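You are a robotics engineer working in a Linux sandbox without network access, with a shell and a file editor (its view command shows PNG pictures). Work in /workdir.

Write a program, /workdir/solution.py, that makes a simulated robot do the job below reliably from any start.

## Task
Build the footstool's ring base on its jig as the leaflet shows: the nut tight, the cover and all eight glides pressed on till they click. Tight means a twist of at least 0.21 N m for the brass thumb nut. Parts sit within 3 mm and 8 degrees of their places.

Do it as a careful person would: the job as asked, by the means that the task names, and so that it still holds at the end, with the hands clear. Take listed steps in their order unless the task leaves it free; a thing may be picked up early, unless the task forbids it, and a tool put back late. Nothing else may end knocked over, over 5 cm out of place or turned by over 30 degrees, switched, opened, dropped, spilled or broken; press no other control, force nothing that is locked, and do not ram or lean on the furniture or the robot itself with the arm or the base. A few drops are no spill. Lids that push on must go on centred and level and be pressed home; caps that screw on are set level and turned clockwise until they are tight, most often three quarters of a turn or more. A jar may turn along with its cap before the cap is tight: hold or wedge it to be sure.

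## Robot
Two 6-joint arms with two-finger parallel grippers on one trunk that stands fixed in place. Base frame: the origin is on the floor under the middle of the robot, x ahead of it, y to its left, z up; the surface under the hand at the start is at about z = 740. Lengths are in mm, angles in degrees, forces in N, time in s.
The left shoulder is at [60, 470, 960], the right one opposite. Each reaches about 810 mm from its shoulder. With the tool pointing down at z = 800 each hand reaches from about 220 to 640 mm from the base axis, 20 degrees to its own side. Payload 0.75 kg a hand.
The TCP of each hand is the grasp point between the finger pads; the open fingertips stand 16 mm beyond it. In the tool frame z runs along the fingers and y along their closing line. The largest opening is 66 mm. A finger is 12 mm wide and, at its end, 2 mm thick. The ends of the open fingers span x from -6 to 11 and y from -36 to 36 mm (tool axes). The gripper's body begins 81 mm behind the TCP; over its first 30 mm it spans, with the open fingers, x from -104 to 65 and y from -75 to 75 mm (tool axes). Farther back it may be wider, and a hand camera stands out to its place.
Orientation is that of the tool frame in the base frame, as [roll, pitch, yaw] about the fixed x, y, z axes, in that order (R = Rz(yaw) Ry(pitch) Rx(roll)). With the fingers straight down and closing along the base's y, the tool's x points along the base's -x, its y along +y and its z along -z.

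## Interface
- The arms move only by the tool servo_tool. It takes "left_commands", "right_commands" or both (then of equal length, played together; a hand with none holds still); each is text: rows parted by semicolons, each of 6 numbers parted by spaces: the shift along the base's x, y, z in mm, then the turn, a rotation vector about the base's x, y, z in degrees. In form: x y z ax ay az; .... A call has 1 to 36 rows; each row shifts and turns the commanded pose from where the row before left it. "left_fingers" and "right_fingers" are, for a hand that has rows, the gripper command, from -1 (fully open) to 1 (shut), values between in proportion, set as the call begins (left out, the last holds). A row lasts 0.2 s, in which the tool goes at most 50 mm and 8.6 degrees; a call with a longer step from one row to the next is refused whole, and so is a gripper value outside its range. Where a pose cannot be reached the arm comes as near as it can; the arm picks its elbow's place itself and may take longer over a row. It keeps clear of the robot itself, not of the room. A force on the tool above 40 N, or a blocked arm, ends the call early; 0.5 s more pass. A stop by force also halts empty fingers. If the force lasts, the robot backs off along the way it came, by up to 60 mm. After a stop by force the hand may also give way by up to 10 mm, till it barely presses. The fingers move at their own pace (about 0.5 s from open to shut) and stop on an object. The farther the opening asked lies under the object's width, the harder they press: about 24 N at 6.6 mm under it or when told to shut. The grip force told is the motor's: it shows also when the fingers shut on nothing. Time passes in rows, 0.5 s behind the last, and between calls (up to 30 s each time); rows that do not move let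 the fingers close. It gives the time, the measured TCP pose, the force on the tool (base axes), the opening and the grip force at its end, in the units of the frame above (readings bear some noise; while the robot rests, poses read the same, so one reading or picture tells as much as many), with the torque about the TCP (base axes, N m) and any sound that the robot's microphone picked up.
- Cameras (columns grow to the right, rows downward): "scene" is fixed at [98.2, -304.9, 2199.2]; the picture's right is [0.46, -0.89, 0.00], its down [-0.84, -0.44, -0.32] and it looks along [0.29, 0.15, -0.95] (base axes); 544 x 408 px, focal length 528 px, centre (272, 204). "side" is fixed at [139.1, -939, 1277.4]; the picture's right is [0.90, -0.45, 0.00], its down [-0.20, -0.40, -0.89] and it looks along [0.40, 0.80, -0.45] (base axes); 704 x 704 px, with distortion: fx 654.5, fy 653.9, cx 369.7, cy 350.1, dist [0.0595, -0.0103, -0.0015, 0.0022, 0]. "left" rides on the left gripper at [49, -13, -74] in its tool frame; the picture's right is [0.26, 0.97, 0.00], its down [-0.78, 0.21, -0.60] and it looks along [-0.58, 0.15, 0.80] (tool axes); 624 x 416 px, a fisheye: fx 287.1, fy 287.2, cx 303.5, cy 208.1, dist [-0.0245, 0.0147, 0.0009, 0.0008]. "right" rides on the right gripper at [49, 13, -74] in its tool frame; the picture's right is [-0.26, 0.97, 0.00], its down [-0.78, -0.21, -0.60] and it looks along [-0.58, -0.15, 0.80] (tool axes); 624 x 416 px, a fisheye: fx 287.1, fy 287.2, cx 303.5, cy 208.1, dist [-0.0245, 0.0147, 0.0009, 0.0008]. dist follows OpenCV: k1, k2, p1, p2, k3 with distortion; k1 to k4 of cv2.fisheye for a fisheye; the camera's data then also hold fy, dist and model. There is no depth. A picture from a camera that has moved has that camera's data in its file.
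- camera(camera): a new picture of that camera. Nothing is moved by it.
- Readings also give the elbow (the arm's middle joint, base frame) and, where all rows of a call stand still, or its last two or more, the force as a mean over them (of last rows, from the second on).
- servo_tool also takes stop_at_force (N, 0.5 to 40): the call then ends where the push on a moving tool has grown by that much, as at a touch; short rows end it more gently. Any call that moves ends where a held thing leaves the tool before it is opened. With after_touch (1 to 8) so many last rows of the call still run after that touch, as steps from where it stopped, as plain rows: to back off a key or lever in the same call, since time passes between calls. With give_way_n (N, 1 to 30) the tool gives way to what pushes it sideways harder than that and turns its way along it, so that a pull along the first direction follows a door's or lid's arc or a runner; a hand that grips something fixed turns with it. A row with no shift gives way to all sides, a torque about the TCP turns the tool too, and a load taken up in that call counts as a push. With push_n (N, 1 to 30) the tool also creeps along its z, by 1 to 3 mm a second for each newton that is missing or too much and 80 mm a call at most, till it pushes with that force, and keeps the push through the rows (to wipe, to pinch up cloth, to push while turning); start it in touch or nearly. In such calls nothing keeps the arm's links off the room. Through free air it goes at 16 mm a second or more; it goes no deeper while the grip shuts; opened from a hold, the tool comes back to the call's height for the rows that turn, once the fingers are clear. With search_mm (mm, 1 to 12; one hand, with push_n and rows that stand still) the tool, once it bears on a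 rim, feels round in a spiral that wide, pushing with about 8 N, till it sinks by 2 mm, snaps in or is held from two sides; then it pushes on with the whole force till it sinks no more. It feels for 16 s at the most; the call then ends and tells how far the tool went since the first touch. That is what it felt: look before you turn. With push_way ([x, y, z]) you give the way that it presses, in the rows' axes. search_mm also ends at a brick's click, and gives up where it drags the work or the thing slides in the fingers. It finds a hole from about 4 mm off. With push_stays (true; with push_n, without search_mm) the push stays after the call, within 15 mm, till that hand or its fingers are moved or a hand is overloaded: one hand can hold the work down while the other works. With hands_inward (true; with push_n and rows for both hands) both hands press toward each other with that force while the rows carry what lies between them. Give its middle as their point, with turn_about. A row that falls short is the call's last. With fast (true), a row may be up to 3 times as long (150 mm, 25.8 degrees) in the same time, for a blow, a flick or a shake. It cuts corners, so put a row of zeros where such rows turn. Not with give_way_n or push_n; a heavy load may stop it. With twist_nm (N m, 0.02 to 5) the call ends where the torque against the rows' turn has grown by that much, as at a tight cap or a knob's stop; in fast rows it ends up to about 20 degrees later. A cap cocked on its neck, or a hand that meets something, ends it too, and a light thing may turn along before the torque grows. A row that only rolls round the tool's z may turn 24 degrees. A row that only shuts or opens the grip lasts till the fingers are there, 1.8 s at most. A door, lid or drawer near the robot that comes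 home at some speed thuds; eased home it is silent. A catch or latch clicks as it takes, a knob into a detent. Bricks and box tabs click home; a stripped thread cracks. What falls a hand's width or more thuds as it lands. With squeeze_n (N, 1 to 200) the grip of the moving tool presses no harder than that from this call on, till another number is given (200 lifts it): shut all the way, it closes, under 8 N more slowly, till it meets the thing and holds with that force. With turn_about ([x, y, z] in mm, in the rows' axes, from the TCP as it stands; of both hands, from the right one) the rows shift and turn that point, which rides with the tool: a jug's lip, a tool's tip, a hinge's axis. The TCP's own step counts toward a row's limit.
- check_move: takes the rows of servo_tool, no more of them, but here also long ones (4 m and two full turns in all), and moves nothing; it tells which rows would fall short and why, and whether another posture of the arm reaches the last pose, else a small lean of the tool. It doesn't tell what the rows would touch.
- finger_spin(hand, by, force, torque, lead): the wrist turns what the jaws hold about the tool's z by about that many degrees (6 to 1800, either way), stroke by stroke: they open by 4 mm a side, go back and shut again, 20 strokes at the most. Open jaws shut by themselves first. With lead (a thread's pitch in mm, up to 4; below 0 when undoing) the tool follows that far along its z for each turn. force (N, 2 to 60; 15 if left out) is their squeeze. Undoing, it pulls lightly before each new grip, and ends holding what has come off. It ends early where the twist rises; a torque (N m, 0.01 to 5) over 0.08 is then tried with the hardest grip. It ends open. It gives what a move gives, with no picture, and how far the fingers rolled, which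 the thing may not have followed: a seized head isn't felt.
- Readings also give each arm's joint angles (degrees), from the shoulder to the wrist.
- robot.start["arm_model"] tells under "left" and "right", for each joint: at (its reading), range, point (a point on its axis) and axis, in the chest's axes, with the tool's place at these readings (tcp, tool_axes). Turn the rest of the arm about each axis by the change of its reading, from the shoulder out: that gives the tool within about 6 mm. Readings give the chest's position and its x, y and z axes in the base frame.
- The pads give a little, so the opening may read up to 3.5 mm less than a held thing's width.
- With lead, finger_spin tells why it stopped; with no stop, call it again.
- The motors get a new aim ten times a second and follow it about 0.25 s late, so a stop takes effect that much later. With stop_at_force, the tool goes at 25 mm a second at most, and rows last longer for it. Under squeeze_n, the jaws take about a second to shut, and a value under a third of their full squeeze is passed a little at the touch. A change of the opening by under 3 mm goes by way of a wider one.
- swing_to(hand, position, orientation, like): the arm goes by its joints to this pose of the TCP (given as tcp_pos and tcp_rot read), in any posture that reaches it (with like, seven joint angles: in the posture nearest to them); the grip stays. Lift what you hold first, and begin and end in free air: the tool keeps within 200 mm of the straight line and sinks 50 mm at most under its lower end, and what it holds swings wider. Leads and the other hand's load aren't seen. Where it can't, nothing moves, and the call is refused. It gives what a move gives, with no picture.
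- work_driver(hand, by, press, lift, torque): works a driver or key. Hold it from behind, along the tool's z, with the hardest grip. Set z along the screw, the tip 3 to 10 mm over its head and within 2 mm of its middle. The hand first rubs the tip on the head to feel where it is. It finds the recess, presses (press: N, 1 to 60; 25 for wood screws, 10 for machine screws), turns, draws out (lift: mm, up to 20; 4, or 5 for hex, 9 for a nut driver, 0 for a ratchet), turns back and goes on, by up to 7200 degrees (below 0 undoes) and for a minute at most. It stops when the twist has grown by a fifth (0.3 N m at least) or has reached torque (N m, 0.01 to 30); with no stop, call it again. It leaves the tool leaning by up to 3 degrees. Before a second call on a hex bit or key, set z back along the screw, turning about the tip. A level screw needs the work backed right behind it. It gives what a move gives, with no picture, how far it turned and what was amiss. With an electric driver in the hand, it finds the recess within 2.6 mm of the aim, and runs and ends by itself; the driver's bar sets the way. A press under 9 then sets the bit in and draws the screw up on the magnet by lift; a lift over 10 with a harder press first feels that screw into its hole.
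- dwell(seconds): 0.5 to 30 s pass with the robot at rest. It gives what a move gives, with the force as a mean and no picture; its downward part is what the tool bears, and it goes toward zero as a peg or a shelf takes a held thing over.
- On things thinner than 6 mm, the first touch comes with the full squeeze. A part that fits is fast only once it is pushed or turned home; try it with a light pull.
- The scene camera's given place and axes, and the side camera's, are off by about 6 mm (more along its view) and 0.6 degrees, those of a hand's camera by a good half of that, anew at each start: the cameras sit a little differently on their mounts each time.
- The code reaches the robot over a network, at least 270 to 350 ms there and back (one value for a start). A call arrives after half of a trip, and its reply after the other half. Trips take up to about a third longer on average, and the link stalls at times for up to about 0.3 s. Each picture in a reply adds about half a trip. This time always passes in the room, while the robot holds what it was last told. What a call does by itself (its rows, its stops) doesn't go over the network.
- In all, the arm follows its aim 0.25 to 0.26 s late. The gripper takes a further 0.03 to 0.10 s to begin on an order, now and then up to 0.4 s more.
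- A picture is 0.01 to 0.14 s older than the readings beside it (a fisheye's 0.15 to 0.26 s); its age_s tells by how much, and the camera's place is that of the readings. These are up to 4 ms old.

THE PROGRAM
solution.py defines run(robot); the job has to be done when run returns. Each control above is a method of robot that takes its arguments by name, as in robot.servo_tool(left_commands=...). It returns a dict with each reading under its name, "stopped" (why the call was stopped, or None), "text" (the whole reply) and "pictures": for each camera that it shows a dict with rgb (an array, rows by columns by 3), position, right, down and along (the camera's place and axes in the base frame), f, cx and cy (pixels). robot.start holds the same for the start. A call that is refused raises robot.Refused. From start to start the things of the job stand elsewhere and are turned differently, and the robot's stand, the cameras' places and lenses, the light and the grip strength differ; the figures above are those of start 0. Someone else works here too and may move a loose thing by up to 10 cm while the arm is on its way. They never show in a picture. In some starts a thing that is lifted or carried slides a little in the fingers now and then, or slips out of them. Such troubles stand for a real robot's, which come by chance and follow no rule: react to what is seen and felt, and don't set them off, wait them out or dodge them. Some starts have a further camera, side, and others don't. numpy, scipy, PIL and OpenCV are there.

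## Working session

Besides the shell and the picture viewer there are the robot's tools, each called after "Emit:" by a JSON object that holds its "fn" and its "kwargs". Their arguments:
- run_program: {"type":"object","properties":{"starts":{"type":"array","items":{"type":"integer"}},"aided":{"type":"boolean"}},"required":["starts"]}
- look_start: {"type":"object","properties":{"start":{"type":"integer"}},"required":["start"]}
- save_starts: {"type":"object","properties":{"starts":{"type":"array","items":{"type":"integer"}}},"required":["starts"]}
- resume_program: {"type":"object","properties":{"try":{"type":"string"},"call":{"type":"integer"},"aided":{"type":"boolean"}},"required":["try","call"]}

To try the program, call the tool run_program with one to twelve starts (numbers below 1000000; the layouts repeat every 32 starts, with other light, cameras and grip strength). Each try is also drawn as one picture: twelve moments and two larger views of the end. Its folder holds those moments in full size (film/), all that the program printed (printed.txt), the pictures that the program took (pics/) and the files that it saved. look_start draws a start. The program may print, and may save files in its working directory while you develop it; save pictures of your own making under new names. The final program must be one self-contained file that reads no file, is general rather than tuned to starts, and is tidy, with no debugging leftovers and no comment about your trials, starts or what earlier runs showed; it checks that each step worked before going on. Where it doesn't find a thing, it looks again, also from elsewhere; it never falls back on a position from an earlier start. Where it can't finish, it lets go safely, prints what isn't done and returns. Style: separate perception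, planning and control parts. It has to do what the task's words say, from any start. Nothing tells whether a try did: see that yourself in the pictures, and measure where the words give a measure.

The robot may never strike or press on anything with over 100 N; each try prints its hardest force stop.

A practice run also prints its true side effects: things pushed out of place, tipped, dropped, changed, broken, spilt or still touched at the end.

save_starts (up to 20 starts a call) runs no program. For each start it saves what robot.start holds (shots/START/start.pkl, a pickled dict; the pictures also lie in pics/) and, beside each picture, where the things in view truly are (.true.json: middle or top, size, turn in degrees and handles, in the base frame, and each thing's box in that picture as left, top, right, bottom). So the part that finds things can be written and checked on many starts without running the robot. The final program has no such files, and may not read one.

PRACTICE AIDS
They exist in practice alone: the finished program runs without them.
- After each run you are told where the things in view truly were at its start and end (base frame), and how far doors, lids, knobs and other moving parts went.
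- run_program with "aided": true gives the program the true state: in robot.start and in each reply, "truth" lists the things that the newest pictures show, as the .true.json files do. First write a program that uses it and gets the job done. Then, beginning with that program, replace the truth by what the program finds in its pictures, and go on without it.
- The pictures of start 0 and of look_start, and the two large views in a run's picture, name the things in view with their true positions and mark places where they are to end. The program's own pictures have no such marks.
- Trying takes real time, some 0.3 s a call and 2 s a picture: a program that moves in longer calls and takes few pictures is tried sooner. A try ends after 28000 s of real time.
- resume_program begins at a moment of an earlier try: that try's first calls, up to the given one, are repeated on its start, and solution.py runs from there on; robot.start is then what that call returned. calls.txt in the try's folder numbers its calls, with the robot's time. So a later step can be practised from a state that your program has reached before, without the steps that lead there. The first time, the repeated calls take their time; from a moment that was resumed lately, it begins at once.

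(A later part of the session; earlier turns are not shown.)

```bash
cd /workdir && cat src/m_arm.py
```

```text
# ======================================================================================
# Control: the arms
# ======================================================================================

class Arm:
    """Moves one arm along joint paths, leading each joint by its sag and its friction's slack."""

    GIVE = vec(0.73, 0.225, 0.2, 0.6, 0.48, 3.0)  # degrees for each N m
    SAG = vec(0, 2.7, 1.9, 4.3, 2.7, 3.2)  # degrees for each metre of the hand's lever
    SLACK = vec(0.25, 0.02, 0.16, 0.08, 0.05, 0.26)  # degrees, without load
    LOAD_SLACK = vec(0, 0.53, 0.37, 0.2, 0.7, 0)  # more, for each degree of sag
    MAX_ROWS = 36

    def __init__(self, robot, side, listener):
        self.robot, self.side, self.listener = robot, side, listener
        self.nominal = self.linkage = Linkage(side)
        self.load = self.grasp = None  # the part in the hand, and the tool's pose in its frame
        self.take(robot.start)
        self.forget_aim()

    def take(self, reply):
        self.reply = reply
        turn = Rotation.from_euler("xyz", self.reading("tcp_rot"), degrees=True)
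        self.q = self.nominal.joints(pose(self.reading("tcp_pos"), turn.as_matrix()), nearest=True)
        if self.load:
            self.load.frame = self.tool @ inverse(self.grasp)
        self.listener(self, str(reply.get("heard", "")))

    def reading(self, name):
        return np.array(self.reply[f"{self.side}_{name}"], float)

    @property
    def tool(self):
        return self.linkage.tool(self.q)

    @property
    def width(self):
        return float(self.reading("width"))

    @property
    def flipped(self):
        return self.reading("joint angles")[5] < 0

    def send(self, aims, opening=None, **options):
        """Plays commanded poses, one a row. Tells whether no option's stop has cut them short."""
        asked_to_stop = bool(options)
        if opening is not None:
            options[f"{self.side}_fingers"] = float(np.clip(1 - 2 * opening / WIDEST, -1, 1))
        rows = []
        for start, end in zip([self.aim] + aims, aims):
            step = step_between(start, end)
            count = int(max(norm(step[:3]) / 49, norm(step[3:]) / 8.5)) + 1
            rows += [np.round(step / count, 3)] * count
        for first in range(0, len(rows), self.MAX_ROWS):
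            left_out = self.play(rows[first:first + self.MAX_ROWS], options)
            stopped = self.reply["stopped"]
            if self.load and self.width < 5:
                dropped, self.load = self.load, None
                raise Trouble(f"the {dropped.shape.name} slipped out of the fingers")
            if stopped and asked_to_stop and "limit" not in stopped:
                return False
            if stopped or left_out > 20:
                raise Trouble(f"the {self.side} arm was {stopped or 'at the end of its reach'}")
        return True

    def play(self, rows, options):
        """Makes one call, keeping track of the commanded pose. Returns how far that fell short."""
        text = ";".join(" ".join(f"{value:.3f}" for value in row) for row in rows)
        self.take(self.robot.servo_tool(**{f"{self.side}_commands": text}, **options))
        aims = list(itertools.accumulate([self.aim] + rows, nudged))
        self.aim = aims[-1]
        notes = "".join(str(note) for name, note in self.reply.items() if "out of reach" in name)
        short = re.search(r"row (\d+).*?short by ([\d.]+) mm", notes)
        if self.reply["stopped"] or (notes and not short):
            self.forget_aim()
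        elif short:
            row = int(short[1])
            self.aim = shifted(aims[row], -float(short[2]) * unit(rows[row - 1][:3]))
        return norm(step_between(self.aim, aims[-1]))

    def unflip(self, joints):
        """Takes a wrist that has turned over back to these joint angles."""
        goal = self.nominal.tool(joints)
        angles = Rotation.from_matrix(goal[:3, :3]).as_euler("xyz", degrees=True)
        self.take(self.robot.swing_to(
            hand=self.side, position=goal[:3, 3].tolist(), orientation=angles.tolist(),
            like=np.insert(joints, 2, 0).tolist()))
        self.forget_aim()

    def torques(self, joints, point, force):
        """The joints' torques for a force at a point of the tool."""
        point = apply(self.nominal.tool(joints), point)
        return force @ np.degrees(self.nominal.jacobian(joints, point)[:3]) / 1000

    def command(self, joints, sense=0):
        """The command under which the joints, each turning in its sense, come to these angles."""
        sag = self.SAG * self.torques(joints, (8, 0, -95), UP)
        return joints + sag + sense * (self.SLACK + self.LOAD_SLACK * abs(sag))

    def forget_aim(self):
        self.aim = self.nominal.tool(self.command(self.q))

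    def follow(self, path, free=True, **options):
        """Runs along a joint path and eases to a halt; `free` says that it ends in free air."""
        if not np.isfinite(path).all():
            raise Trouble(f"the {self.side} arm doesn't reach that far")
        *path, end = [self.q] + list(path)
        while abs(end - path[-1]) @ self.linkage.SWEEP > 8:
            path.append(end + 0.35 * (path[-1] - end))
        aims, rest, sense = [], self.q, np.zeros(6)
        for joints in path[1:] + [end, end]:
            moves = abs(joints - rest) * self.linkage.SWEEP > 0.45
            sense = np.where(moves, np.sign(joints - rest), sense)
            rest = np.where(moves, joints, rest)
            aims.append(self.nominal.tool(self.command(rest, sense)))
        done = self.send(aims, **options)
        if done and free:
            self.aim = self.nominal.tool(self.command(rest, sense) + 0.75 * (self.q - rest))
        return done

    def line(self, goal, pace):
        """The joint path on which the tool goes straight, `pace` mm a row."""
        step = step_between(self.tool, goal)
        count = int(max(norm(step[:3]) / pace, norm(step[3:]) / 6)) + 1
        tools = [nudged(self.tool, step * (k + 1) / count) for k in range(count)]
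        return self.linkage.joints(np.array(tools))

    def move(self, goal, pace=12, **options):
        self.follow(self.line(goal, pace), **options)

    def line_up(self, goal, back, gaps, within=1.2):
        """Comes up to a pose in stages, `gaps` mm off in the direction `back`, and onto its line."""
        for gap in gaps:
            self.move(shifted(goal, gap * back))
        for _ in range(3):
            miss = (self.tool - goal)[:3, 3]
            if norm(np.cross(miss, back)) < within:
                break
            self.move(shifted(goal, np.clip(miss @ back, gaps[-1] - 1, gaps[-1] + 1) * back))

    def shut(self):
        self.send([self.aim] * 3, 0)

    def let_go(self, opening):
        self.load = None
        self.send([self.aim] * 3, opening)

    def bear(self, joints, force, shares):
        """Eases into the command under which the tool, at these joint angles, exerts a force."""
        beyond = self.GIVE * self.torques(joints, (PAD_MIDDLE, 0, FINGERTIP - 4), force)
        command = self.command(joints, np.clip(8 * beyond, -1, 1)) + beyond
        step = step_between(self.aim, self.nominal.tool(command))
        self.send([nudged(self.aim, step * share) for share in shares])

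    def push(self, force):
        """Presses down with this force, beyond the joints' friction, from where the tool rests."""
        self.bear(self.q, -force * UP, (0.35, 0.7, 1, 1))

    def drag(self, way):
        """Takes the tool along a way against friction, building up the force that this needs."""
        start, along, force = self.tool, unit(way), np.zeros(3)
        for _ in range(60):
            gone = (self.tool - start)[:3, 3] @ along
            if gone > norm(way) - 2 or norm(force) > 35:
                break
            ahead = shifted(start, along * min(gone + 8, norm(way)))
            self.bear(self.linkage.joints(ahead, nearest=True), force, (0.5, 1))
            lag = (ahead - self.tool)[:3, 3]
            force += 0.15 * lag + 0.35 * (lag @ along) * (along + 0.1 * UP)

    def feel_for_hole(self):
        """Lets the robot slide the held part round on a rim till it sinks."""
        self.send([self.aim] * 2, push_n=4, push_way=[0, 0, -1], search_mm=5)
        self.forget_aim()

    def relax(self):
        """Takes the command back to where the tool is."""
        rest = self.nominal.tool(self.command(self.q))
        self.send([nudged(self.aim, step_between(self.aim, rest) / 2), rest])


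class Arms:
    """Moves either arm about the bench, with the other one out of the way."""

    def __init__(self, robot):
        self.bench = None
        self.by_side = {side: Arm(robot, side, self.hear) for side in Calibration.SIDES}

    def __iter__(self):
        return iter(self.by_side.values())

    @property
    def linkages(self):
        return {arm.side: arm.linkage for arm in self}

    def other(self, arm):
        return next(other for other in self if other is not arm)

    def nearest(self, point):
        return min(self, key=lambda arm: arm.linkage.reach(point))

    def holder(self, part):
        return next((arm for arm in self if arm.load is part), None)

    def hear(self, arm, sounds):
        """Puts a snap, or the pop that undoes it, down to the cap that is nearest to the hand."""
        caps = [part for part in self.bench.things() if part.shape in CAPS] if self.bench else []
        if caps and ("snap" in sounds or "pop" in sounds):
            nearest = min(caps, key=lambda part: norm(part.middle - arm.tool[:3, 3]))
            nearest.clicked = sounds.rfind("snap") > sounds.rfind("pop")

    def travel(self, arm, joints, alone=True, opening=WIDEST):
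        """Takes an arm to these joint angles. An empty hand opens on the way."""
        other = self.other(arm)
        if alone:
            self.park(other)
        if arm.flipped:
            arm.follow(np.linspace(arm.q, raised(arm.linkage, arm.q, TABLE + 260), 12)[1:])
            arm.unflip(PARKED)
        if arm.load:
            balls = laden_balls(arm.load.shape, arm.grasp, round(arm.width))
        else:
            balls = hand_balls(opening)
        things = (self.bench.things(arm.load) if self.bench else []) + [Thing(HAND, other.tool)]
        path = route(arm.linkage, arm.q, joints, balls, Obstacles(things))
        if path is None:
            raise Trouble(f"the {arm.side} arm has no clear way")
        arm.follow(path, opening=None if arm.load else opening)

    def travel_to(self, arm, tool, **options):
        joints = arm.linkage.joints(tool)
        if not np.isfinite(joints).all():
            raise Trouble(f"the {arm.side} arm doesn't reach that far")
        self.travel(arm, joints, **options)

    def park(self, *arms):
        for arm in arms:
            if abs(arm.q - PARKED).max() > 4:
                self.travel(arm, PARKED, alone=False)
```

```bash
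cd /workdir && cat src/n_eyes.py src/h_clearance.py src/g_bench.py
```

```text
# ======================================================================================
# Control: looking
# ======================================================================================

class Eyes:
    """Takes the pictures from which the picture of the bench is kept up to date."""

    def __init__(self, robot, arms):
        self.robot, self.arms, self.mounts = robot, arms, None

    @property
    def bench(self):
        return self.arms.bench

    def picture(self, camera):
        return Picture(self.robot.camera(camera=camera)["pictures"][camera])

    def shot(self, arm):
        return Shot(arm.side, arm.q, arm.width, self.picture(arm.side))

    def developed(self, shot):
        return shot.develop(self.mounts[shot.side], self.arms.linkages[shot.side])

    def look(self, arm):
        return self.bench.add_colours(self.developed(self.shot(arm)))

    def survey(self, views, shift=(0, 0, 0)):
        """Shots of the whole bench, each arm taking its own side."""
        shots = []
        for arm, (ahead, aside, *view) in itertools.product(self.arms, views):
            point = self.bench.home[:3, 3] + vec(ahead, -aside * arm.linkage.sign, 10) + shift
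            joints = view_joints(arm.linkage, point, *view)
            if joints is not None:
                self.arms.travel(arm, joints)
                shots.append(self.shot(arm))
        return shots

    def get_bearings(self):
        """Finds the jig, learns the arms' errors from it, and finds the fixtures and parts."""
        fixed = [name for name in ("scene", "side") if name in self.robot.start["pictures"]]
        for cameras in (fixed[:1], fixed, fixed + ["left", "right"]):
            self.arms.park(*self.arms)
            self.arms.bench = Bench(find_jig([self.picture(camera) for camera in cameras]))
            shots = self.survey(SURVEY)
            by_side = {arm.side: [s for s in shots if s.side == arm.side] for arm in self.arms}
            if not all(by_side.values()):
                continue
            self.mounts = {side: find_mount(some) for side, some in by_side.items()}
            calibration = Calibration(self.mounts, self.bench.home)
            if calibration.learn(shots):
                break
        else:
            raise Trouble("the jig wasn't found")
        for arm in self.arms:
            arm.linkage = calibration.linkages[arm.side]
        self.arms.bench = Bench(calibration.jig)
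        self.bench.take_stock([self.developed(shot) for shot in shots])

    def search_bench(self, turn):
        """Seeks all loose parts afresh; each turn looks from slightly different places."""
        shots = self.survey(SURVEY, 35 * level(137 * turn))
        self.bench.take_stock([self.developed(shot) for shot in shots])

    def look_round(self, point, distance, count, *without):
        """Pictures of a point from several sides."""
        arm, pictures = self.arms.nearest(point), []
        obstacles = Obstacles(self.bench.things(*without))
        for joints in views_of(arm.linkage, point, distance, count, obstacles):
            self.arms.travel(arm, joints)
            pictures.append(self.look(arm))
        return pictures

    def inspect(self, part):
        """Tells from nearby how a loose part lies, or seeks it round about if it has gone."""
        others = self.bench.things(part)
        distance = 170 + part.shape.extent
        if part.middle[2] < TABLE + PIN_TOP + 15:
            pictures = self.look_round(part.middle, distance, 3, part)
            found = identify(part, pictures, others) if pictures else Fit(part.frame)
            if is_convincing(part.shape, found, pictures, others):
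                part.frame, part.sure = on_floor(part.shape, found.frame, others), True
                return
        else:
            pictures = []
        self.bench.loose.remove(part)
        pictures += self.look_round(vec(*part.middle[:2], TABLE + 25), 340, 3)
        for found in self.bench.find_parts(pictures, [part.shape]):
            found.failures = part.failures
        raise Trouble(f"a {part.shape.name} isn't where it was")

    def confirm(self, part, picture):
        """Corrects a part's pose from the hand that is about to take it."""
        others = self.bench.things(part)
        found = track(part, Doubt(pose(part.middle), 2, 2, 1, 2, 2, 2), [picture], others)
        seen = Thing(part.shape, found.frame)
        inverted = tilt_of(seen.frame) < 30 and seems_inverted(seen, [picture])
        if inverted or not is_convincing(part.shape, found, [picture], others):
            raise Trouble(f"a {part.shape.name} doesn't lie as it did")
        part.frame = on_floor(part.shape, found.frame, others)

    def check_boards(self, part, picture):
        """Corrects the poses of the jig and of the boards that are close to a part."""
        for board in self.bench.fixtures:
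            if board.shape not in BOARDS or Obstacles([board]).distances(part.middle, 60) == 60:
                continue
            if board.shape is JIG:
                self.check_jig(picture, part.middle)
                continue
            doubt = Doubt(pose(part.middle), 2, 2, 0.5, 0.2, 0.2, 0.7)
            found = track(board, doubt, [picture], self.bench.things(board))
            if found.share > 0.45:
                board.frame = found.frame

    def check_grasp(self, arm, picture):
        """Corrects how the part lies in the hand. Tells whether that could be seen."""
        part, pads = arm.load, arm.tool @ pose((PAD_MIDDLE, 0, FINGERTIP - 4))
        found = track(part, Doubt(pads, 2.5, 0.4, 2.5, 2, 5, 2), [picture], ())
        if found.merit < 1.3:
            guesses = Doubt(pads).poses(part.frame, lattice(x=(6, 6), ry=(20, 20)))
            if part.shape is LEG:
                chord = part.frame[:3, :3] @ LEG_CHORD
                guesses = [turning(chord * roll, pads[:3, 3]) @ guess
                           for roll in (0, -15, 15) for guess in guesses]
            fits = [track(Thing(part.shape, guess), Doubt(pads, 4, 0.6, 4, 6, 10, 6), [picture], ())
                    for guess in guesses]
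            found = max([found] + fits, key=lambda one: one.merit + 0.1 * (one is found))
        if found.share > 0.42:
            part.frame, arm.grasp = found.frame, inverse(found.frame) @ arm.tool
        return found.share > 0.42

    def check_jig(self, picture, near, shift=1.5):
        """Corrects the jig's pose as this picture sees it. Tells whether it was there."""
        jig = self.bench.jig
        self.bench.move_jig(pose((*jig.frame[:2, 3], TABLE), rot(UP * heading(jig.frame[:3, 0]))))
        doubt = Doubt(pose(near), shift, shift, 1.5, 0.3, 0.3, shift / 2)
        found = track(jig, doubt, [picture], self.bench.things(jig))
        if found.share > 0.45:
            self.bench.move_jig(found.frame)
        return found.share > 0.45

    def check_seat(self, seat, picture):
        """Corrects the poses of the jig, and of the hub if the seat is on its stud."""
        if not self.check_jig(picture, seat.frame[:3, 3]):
            self.find_jig_again()
            raise Trouble("the jig has moved")
        hub = seat.base
        if hub.shape is HUB:
            doubt = Doubt(seat.frame, 0.6, 0.6, 0.2, 0.1, 0.1, 0.5)
            hub.frame = fit(hub, doubt, [picture], self.bench.things(hub)).frame

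    def find_jig_again(self):
        jig = self.bench.jig
        pictures = self.look_round(jig.frame[:3, 3] + UP * PIN_TOP, 300, 2)
        yaws = heading(jig.frame[:3, 0]) + np.arange(-30, 31, 5)
        if pictures:
            self.bench.move_jig(search_table(JIG, jig.frame[:3, 3], pictures, 112, 7, yaws, 3))
        if not any([self.check_jig(picture, jig.middle, 4) for picture in pictures]):
            raise Trouble("the jig wasn't found")

    def sits_right(self, part, seat, picture):
        """Whether a part that was let go lies in its seat. Its pose is corrected either way."""
        self.check_seat(seat, picture)
        others = self.bench.things(part)
        doubt = Doubt(seat.frame @ pose(part.shape.middle), 1.5, 1.5, 1.5, 3, 2, 2)
        found = track(Thing(part.shape, seat.frame), doubt, [picture], others)
        part.frame = found.frame
        aside, above = misfit(part, seat)
        return (is_convincing(part.shape, found, [picture], others)
                and aside < 2.7 and above < 4 and tilt_of(found.frame) < 7)

    def review(self, part, seat):
        """Goes to see whether a part lies in a seat."""
        pictures = self.look_round(part.middle, 150 + part.shape.extent, 2, part)
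        return any(self.sits_right(part, seat, picture) for picture in pictures)

    def displaced(self, parts):
        """Those of some fitted parts that no longer lie where they were put."""
        pictures = self.look_round(apply(self.bench.jig.frame, UP * PIN_TOP), 260, 3)
        gone = []
        for part in parts:
            seat = Seat(self.bench.jig, inverse(self.bench.jig.frame) @ part.frame)
            views = best_pictures(pictures, part.middle, self.bench.things(part), 2)
            there = any(self.sits_right(part, seat, picture) for picture in views)
            part.frame = seat.frame
            if there or self.review(part, seat):
                part.frame = seat.frame
            else:
                gone.append(part)
        return gone
# ======================================================================================
# Planning: keeping clear. What moves is a set of balls: rows of x, y, z and radius.
# ======================================================================================

def balls_in(*ranges, swell=0):
    """Balls that fill a box."""
    radius = min(high - low for low, high in ranges) / 2
    axes = []
    for low, high in ranges:
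        count = int(np.ceil((high - low - 2 * radius) / (1.5 * radius + 1) - 0.2)) + 1
        axes.append(np.linspace(low + radius, high - radius, count) if count > 1
                    else [(low + high) / 2])
    return [(*centre, radius + swell) for centre in itertools.product(*axes)]


@functools.lru_cache(maxsize=None)
def hand_balls(opening):
    loops, finger, z = finger_loops(opening), [], FINGERTIP - 1
    while z > -52:
        rear, inner, front, outer = (np.interp(z, loops[:, 0, 2], loops[:, corner, axis])
                                     for corner in (0, 2) for axis in (0, 1))
        radius = (outer - inner) / 2
        finger += balls_in((rear, front), (inner, outer), (z - radius, z + radius))
        z -= max(1.2 * radius, 3)
    balls = finger + [(x, -y, z, radius) for x, y, z, radius in finger] + [(0, 0, -200, 45)]
    for corners in finger_roots(opening) + HAND_BOXES:
        balls += balls_in(*corners, swell=4)
    return np.array(balls)


def laden_balls(shape, grasp, opening):
    """The hand together with the part that it holds."""
    if shape is LEG:
        points, radius = [(x, 0, leg_height(x)) for x in np.linspace(0, LEG_SPAN, 10)], 10.0
    else:
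        points, radius = shape.mesh.dots(9, slice(None)), 3.0
    held = np.c_[apply(inverse(grasp), points), np.full(len(points), radius)]
    return np.r_[hand_balls(opening), held]


def body_distances(points):
    """How far points lie from the robot's own stand and shoulders."""
    x, y, z = np.moveaxis(points, -1, 0)
    return np.minimum(np.hypot(np.maximum(x - 130, 0), np.maximum(z - 810, 0)) - 58,
                      np.hypot(x - 60, abs(y) - 470) - 130)


class Obstacles:
    """Tells how far something stays from a set of things, from the bench and from the robot."""

    def __init__(self, things):
        self.things = things
        points = np.vstack([apply(thing.frame, thing.shape.dots) for thing in things])
        self.tree = cKDTree(points, balanced_tree=False)

    def distances(self, points, farthest):
        return np.minimum(self.tree.query(points, distance_upper_bound=farthest)[0], farthest)

    def gaps(self, tools, balls, ample):
        """The clearance, up to `ample`, at each tool pose. Fingertips may skim the bench."""
        centres, radii = apply_each(tools, balls[:, :3]), balls[:, 3]
        heights = centres[..., 2] - radii - floor_under(centres, self.things)
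        gaps = np.where(heights < 0, heights - 2, heights + 8 * (radii < 3)).min(1, initial=ample)
        gaps = np.minimum(gaps, (body_distances(centres) - radii).min(1))
        for radius in np.unique(radii):
            distances = self.distances(centres[:, radii == radius], radius + ample)
            gaps = np.minimum(gaps, distances.min(1) - radius)
        return gaps

    def gaps_along(self, tool, shifts, balls, ample):
        return self.gaps(np.array([shifted(tool, shift) for shift in shifts]), balls, ample)


def raised(linkage, joints, height):
    """Joint angles that lift the tool to a height, drawn in toward the shoulder if need be."""
    tool = linkage.tool(joints)
    inward = -level(linkage.outward(apply(tool, -200 * UP)))
    shifts = [UP * max(height - tool[2, 3], 0) + inward * way for way in range(0, 150, 5)]
    options = linkage.joints(np.array([shifted(tool, shift) for shift in shifts]))
    good = (options[:, 2] > min(joints[2], 30) - 0.1) & (abs(options - joints).max(1) < 60)
    good &= (options[:, 4] > 9) & (options[:, 4] < 124) & (abs(options[:, 5]) < 173)
    return options[good.argmax()] if good.any() else joints


def climb(linkage, corners, height):
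    """The corners of a joint path, with more of them by which the tool goes up to a height."""
    corners = list(corners)
    low = linkage.tool(corners[-1])[2, 3]
    for rung in np.linspace(low, height, max(int(np.ceil((height - low) / 45)), 0) + 1)[1:]:
        corners.append(raised(linkage, corners[-1], rung))
    return corners


def filled(linkage, corners):
    """The joint path through some corners in short steps, and its tool poses."""
    legs = [np.linspace(a, b, int(abs(b - a) @ linkage.SWEEP / 12) + 2)[1:]
            for a, b in zip(corners, corners[1:])]
    path = np.vstack([corners[0]] + legs)
    return path, np.array([linkage.tool(joints) for joints in path])


def way_out(linkage, joints, balls, obstacles):
    """The corners of a short path to where the hand can rise past whatever overhangs it."""
    tool, random = linkage.tool(joints), np.random.default_rng(0)

    def corners(step):
        shares = np.linspace(0, 1, int(np.ceil(norm(step) / 25)) + 1)[1:]
        return [joints] + [linkage.joints(nudged(tool, step * share)) for share in shares]

    def cost(step):
        start = corners(step)
        if not all(linkage.allows(at, 3) and abs(at - joints).max() < 70 for at in start[1:]):
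            return np.inf
        tools = filled(linkage, climb(linkage, start, TABLE + PIN_TOP + 50))[1]
        gaps = obstacles.gaps(tools, balls, 8)
        shortfalls = np.maximum(np.minimum(gaps[0] + 0.4 * np.arange(len(gaps)), 8) - gaps, 0)
        return shortfalls.max() + shortfalls.mean() + norm(step) / 50

    best, spread = [(cost(np.zeros(6)), np.zeros(6))], vec(25, 25, 12, 8, 8, 16)
    for _ in range(8):
        if best[0][0] > 2.5:
            steps = [random.normal(best[k % len(best)][1], spread) for k in range(70)]
            best = sorted(best + [(cost(step), step) for step in steps], key=lambda one: one[0])[:4]
            spread = 0.8 * spread
    return corners(best[0][1])


def route(linkage, start, goal, balls, obstacles):
    """A joint path that keeps clear and slows down near things, or None."""
    low = min(linkage.tool(joints)[2, 3] for joints in (start, goal))
    ends = [way_out(linkage, joints, balls, obstacles) for joints in (start, goal)]
    options = []
    for rise in (0, 30, 60, 100, 140, 190, 250):
        up, down = (climb(linkage, end, low + rise) for end in ends)
        path, tools = filled(linkage, up + down[::-1])
        gaps = obstacles.gaps(tools, balls, 35)
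        steps = np.array([step_between(a, b) for a, b in zip(tools, tools[1:])])
        gone = np.r_[0, np.cumsum(norm(steps[:, :3]))]
        wanted = np.minimum(gaps[0] + 0.3 * gone, gaps[-1] + 0.3 * (gone[-1] - gone))
        shortfall = (np.minimum(wanted, 30) - gaps).max()
        if gaps.min() > min(gaps[0], gaps[-1], 8) - 4:
            paces = np.clip(1.2 * gaps[1:], 12, 42)
            rows = np.maximum(norm(steps[:, :3]) / paces, norm(steps[:, 3:]) / 8)
            options.append((shortfall + rise / 40, path, np.r_[0, np.cumsum(rows)]))
            if shortfall < 2:
                break
    if not options:
        return None
    _, path, rows = min(options, key=lambda option: option[0])
    times = np.linspace(0, rows[-1], int(rows[-1]) + 2)[1:]
    return list(np.transpose([np.interp(times, rows, angles) for angles in path.T]))
class Bench:
    """What stands where. `home` is the jig's own place."""

    FIXTURES = {TRAY: (-15, -305, 0), RACK: (-25, 300, 0), LEAFLET: (225, 10, 0)}

    def __init__(self, home):
        self.home, self.jig = home, Thing(JIG, home)
        self.fixtures, self.fitted, self.loose = [self.jig, Thing(CLUTTER, home)], [], []

    def things(self, *without):
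        return [thing for thing in self.fixtures + self.fitted + self.loose if thing not in without]

    def fitted_part(self, shape):
        return next(part for part in self.fitted if part.shape is shape)

    def missing(self, shape):
        return PARTS[shape] - sum(part.shape is shape for part in self.fitted)

    def mark_fitted(self, part):
        self.loose.remove(part)
        self.fitted.append(part)

    def mark_loose(self, part):
        self.fitted.remove(part)
        self.loose.append(part)

    def move_jig(self, frame):
        move = frame @ inverse(self.jig.frame)
        for thing in [self.jig] + self.fitted:
            thing.frame = move @ thing.frame

    def slide_jig(self, shift):
        """Shifts the jig together with the loose parts that lie on it."""
        for part in self.loose:
            beyond = abs(apply(inverse(self.jig.frame), part.middle)[:2]).max() - PLATE_HALF
            part.frame = shifted(part.frame, shift * (beyond < 0))
            part.sure &= beyond > part.shape.extent
        self.move_jig(shifted(self.jig.frame, shift))

    def margin(self, points):
        """How far points lie inside the bench's edge."""
        x, y, _ = np.moveaxis(apply(inverse(self.home), points), -1, 0)
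        return 200 - np.hypot(np.minimum(x + 18, 0), y - np.clip(y, -350, 440))

    def add_colours(self, picture):
        """Gives a picture its colour maps, taking the bare bench for white."""
        x, y = np.mgrid[-200:440:12, -540:640:12]
        points = apply(self.home, np.c_[x.ravel(), y.ravel(), 0 * x.ravel()])
        points = points[self.margin(points) > 10]
        pixels = picture.pixels(points[np.argsort(norm(points - picture.eye))])
        bare = sample(picture.free & ~picture.covered(self.fixtures), pixels, cv2.INTER_NEAREST) > 0
        if bare.sum() > 20:
            white = np.median(sample(picture.logs, pixels[bare][:600]), 0)
        else:
            white = np.percentile(picture.logs[picture.free > 0], 90, 0)
        picture.maps = colour_maps(picture, white)
        return picture

    def take_stock(self, pictures):
        """Finds the fixtures and all loose parts afresh."""
        del self.fixtures[2:], self.loose[:]
        self.find_fixtures(pictures)
        self.find_parts([self.add_colours(picture) for picture in pictures])

    def find_fixtures(self, pictures):
        for shape, place in self.FIXTURES.items():
            frame = find_fixture(shape, apply(self.home, place), pictures, self.fixtures)
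            if frame is None and shape is LEAFLET:
                frame = self.home @ pose(place)  # keeps the hands out of the space behind the jig
            if frame is not None:
                self.fixtures.append(Thing(shape, frame))

    def find_parts(self, pictures, shapes=PARTS):
        """Adds the parts that the pictures show and that aren't known yet."""
        wanted = {shape: self.missing(shape) - sum(part.shape is shape for part in self.loose)
                  for shape in shapes}
        found = Finder(pictures, self).find(wanted, self.loose)
        self.loose += found
        return found
```

```bash
cd /workdir && cat drops.py sim.py sp.py tt.sh
```

```text
from sim import *
def dropped(shape,B,rng,region):
    O=Obstacles(B.things())
    while 1:
        if shape is LEG:R=rot(UP*rng.uniform(0,360))@[rot(EY*19),rot(EX*90),rot(EX*-90),rot(EX*180)@rot(EY*21)][rng.integers(4)]
        else:R=rot(UP*rng.uniform(0,360))@rot(EY*rng.choice({HUB:[0,84,84,130],GLIDE:[0,90,180],COVER:[0,90,180],NUT:[0,0,0,90],DISC:[0]}[shape]))
        xy=rng.uniform(-200,200,2) if region=='jig' else vec(rng.uniform(-200,200),rng.uniform(200,480)*(1 if shape is LEG else -1))
        x=centred(shape,apply(B.home,(*xy,0)),R);P=apply(x.frame,shape.mesh.points);F=floor_under(P,B.fixtures)
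        if F.max()-F.min()>0 or B.margin(P).min()<0:continue
        x.frame=shifted(x.frame,UP*(F-P[:,2]).max());P=apply(x.frame,shape.dots)
        if O.distances(P,9).min()>1.5 and O.distances(x.middle,30)>8:return x
if __name__=='__main__':
  for name,step,n in eval(sys.argv[2]):
    sh=eval(name);B,K=state(*map(int,sys.argv[1].split('/')),step);rng=np.random.default_rng(1);bad=0
    for i in range(n):
        x=dropped(sh,B,rng,sys.argv[3]);B.loose.append(x);t=time.time();o=tell(x,B,K,free_seats(sh,B));J=B.jig.frame
        while 'NOGRASP' in o[-8:]:
            p=plan_pull(B,K,x.middle,min(k.reach(x.middle) for k in K.values())-35)
            if not p:break
            B.slide_jig((p.goal-B.jig.frame)[:3,3]);o=f'pull{apply(inverse(B.home),p.goal[:3,3]).round()} '+tell(x,B,K,free_seats(sh,B))
        B.slide_jig((J-B.jig.frame)[:3,3]);B.loose.remove(x);bad+='NO' in o
        if 'NO' in o or len(sys.argv)>4:print(name,apply(inverse(B.home),x.middle).round(),round(tilt_of(x.frame)),o,f'{time.time()-t:.0f}s',flush=True)
    print(name,bad,'of',n)
from sp import *
import time
def state(run,start,step):
    st=pickle.load(open(glob.glob(f'runs/{run:03d}_start{start}/step{step:02d}_*')[0],'rb'))
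    T=lambda L:[Thing(SH[n],f,u) for n,f,u,*_ in L];B=Bench(st['home']);B.fixtures=T(st['fix']);B.jig=B.fixtures[0];B.fitted=T(st['fitted']);B.loose=T(st['loose'])
    return B,{k:Linkage(k,v[0]) for k,v in st['arms'].items()}
def tell(x,B,K,seats):
    w=Way(x,seats,B,K);p=w.first_grasp()
    if p is None:return 'NOGRASP'
    T=p.tool(x);k=K[p.side];out=f'{p.side[0]}{180-tilt_of(T):.0f} o{p.opening:.0f}/{p.aside} gap{w.obstacles.gaps(T[None],hand_balls(p.opening),9)[0]:.1f}'
    if route(k,PARKED,k.joints(backed_off(T,35)),hand_balls(p.opening_to_look(x,w.obstacles)),Obstacles(B.things())) is None:out+=' NOWAYIN'
    if route(k,k.joints(shifted(T,p.lift(x,w.obstacles))),PARKED,laden_balls(x.shape,p.grasp,p.width),w.obstacles) is None:out+=' NOWAYOUT'
    st=w.next_stop(p.side,p.grasp)
    return out+(' NOSTOP' if st is None else ' seat' if st in seats else ' hand' if isinstance(st,Handover) else f' rest{tilt_of(st.frame):.0f}')
if __name__=='__main__':
  for a in sys.argv[1:]:
    B,K=state(*map(int,a.split('/')),1);hub=[x for x in B.loose if x.shape is HUB][0];B.loose.remove(hub);hub.frame=free_seats(HUB,B)[0].frame;B.fitted.append(hub)
    for x in B.loose:
        if x.shape is LEG:t=time.time();print(a,apply(inverse(B.home),x.middle).round(),round(tilt_of(x.frame)),tell(x,B,K,free_seats(LEG,B)),f'{time.time()-t:.1f}s')
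from core import *
import pickle,sys,glob,os
from dv import mont
np.set_printoptions(precision=2,suppress=True,linewidth=200)
SH={s.name:s for s in(JIG,CLUTTER,TRAY,RACK,LEAFLET,*PARTS)}
NAMES={'stool leg':LEG,'stool hub':HUB,'clamp disc':DISC,'brass thumb nut':NUT,'hub cover':COVER,'ring glide':GLIDE}
class Snap:
    def __init__(s,run,start=None,n=None):
        s.file=run if start is None else f'runs/{run:03d}_start{start}/s{n:04d}.pkl'
        s.side,d,s.truth,st=pickle.load(open(s.file,'rb'));s.st=st;s.d=d
        T=lambda L:[Thing(SH[n],f,u) for n,f,u in L];B=s.B=Bench(st['home']);B.fixtures=T(st['fix']);B.jig=B.fixtures[0];B.fitted=T(st['fitted']);B.loose=T(st['loose'])
        s.links={k:Linkage(k,v[0]) for k,v in st['arms'].items()}
        e,_,s.q,s.w,l,s.grasp,*_=st['arms'][s.side];s.K=s.links[s.side];s.load=None if l is None else B.loose[l];s.tool=s.K.tool(s.q)
    def pic(s):
        d=dict(s.d);d['rgb']=cv2.imdecode(d['rgb'],1)
        return s.B.add_colours(Shot(s.side,s.q,s.w,Picture(d)).develop(s.st['mounts'][s.side],s.K))
    def true(s,part):
        T=[t for t in s.truth if NAMES.get(t['name']) is part.shape]
        if not T:return None,None
        P=[apply(s.B.home,vec(*t['centre'])-s.st['J']) for t in T];k=norm(np.array(P)-part.middle).argmin();return P[k],T[k]
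def view(pic,things,at,half=80,size=480,others=()):
    c=pic.pixels(at);k=size/2/half;M=np.array([[k,0,size/2-k*c[0]],[0,k,size/2-k*c[1]]])
    im=cv2.warpAffine(pic.rgb,M,(size,size),flags=cv2.INTER_CUBIC)
    for t,col in zip(things,itertools.cycle(((255,0,0),(0,255,0),(0,255,255),(255,0,255)))):
        o=Outline(t,pic,others)
        for p in pic.pixels(apply(t.frame,o.points)):cv2.circle(im,tuple(np.round((M@np.r_[p,1])*16).astype(int)),14,col,-1,cv2.LINE_AA,4)
    return im
def sheet(ims,cols=3,out='v/a.png'):
    ims=ims+[ims[0]*0]*(-len(ims)%cols);cv2.imwrite(out,np.vstack([np.hstack(ims[i:i+cols]) for i in range(0,len(ims),cols)])[...,::-1])
def LOG(run,start):
    f=open(f'runs/{run:03d}_start{start}/log.pkl','rb');out={}
    while 1:
        try:n,k,r,a=pickle.load(f);out[n]=(k,r,a)
        except EOFError:return out
def Q(r,side):return Linkage(side).joints(pose(r[side+'_tcp_pos'],Rotation.from_euler('xyz',r[side+'_tcp_rot'],degrees=True).as_matrix()),True)
#!/bin/bash
# tt.sh run start from to
awk -v a=$3 -v b=$4 '$1>=a && $1<=b' /workdir/runs/$(printf %03d $1)_start$2/trace.txt | cut -c1-${5:-170} | sed 's/  */ /g; s/\[ /[/g'
```

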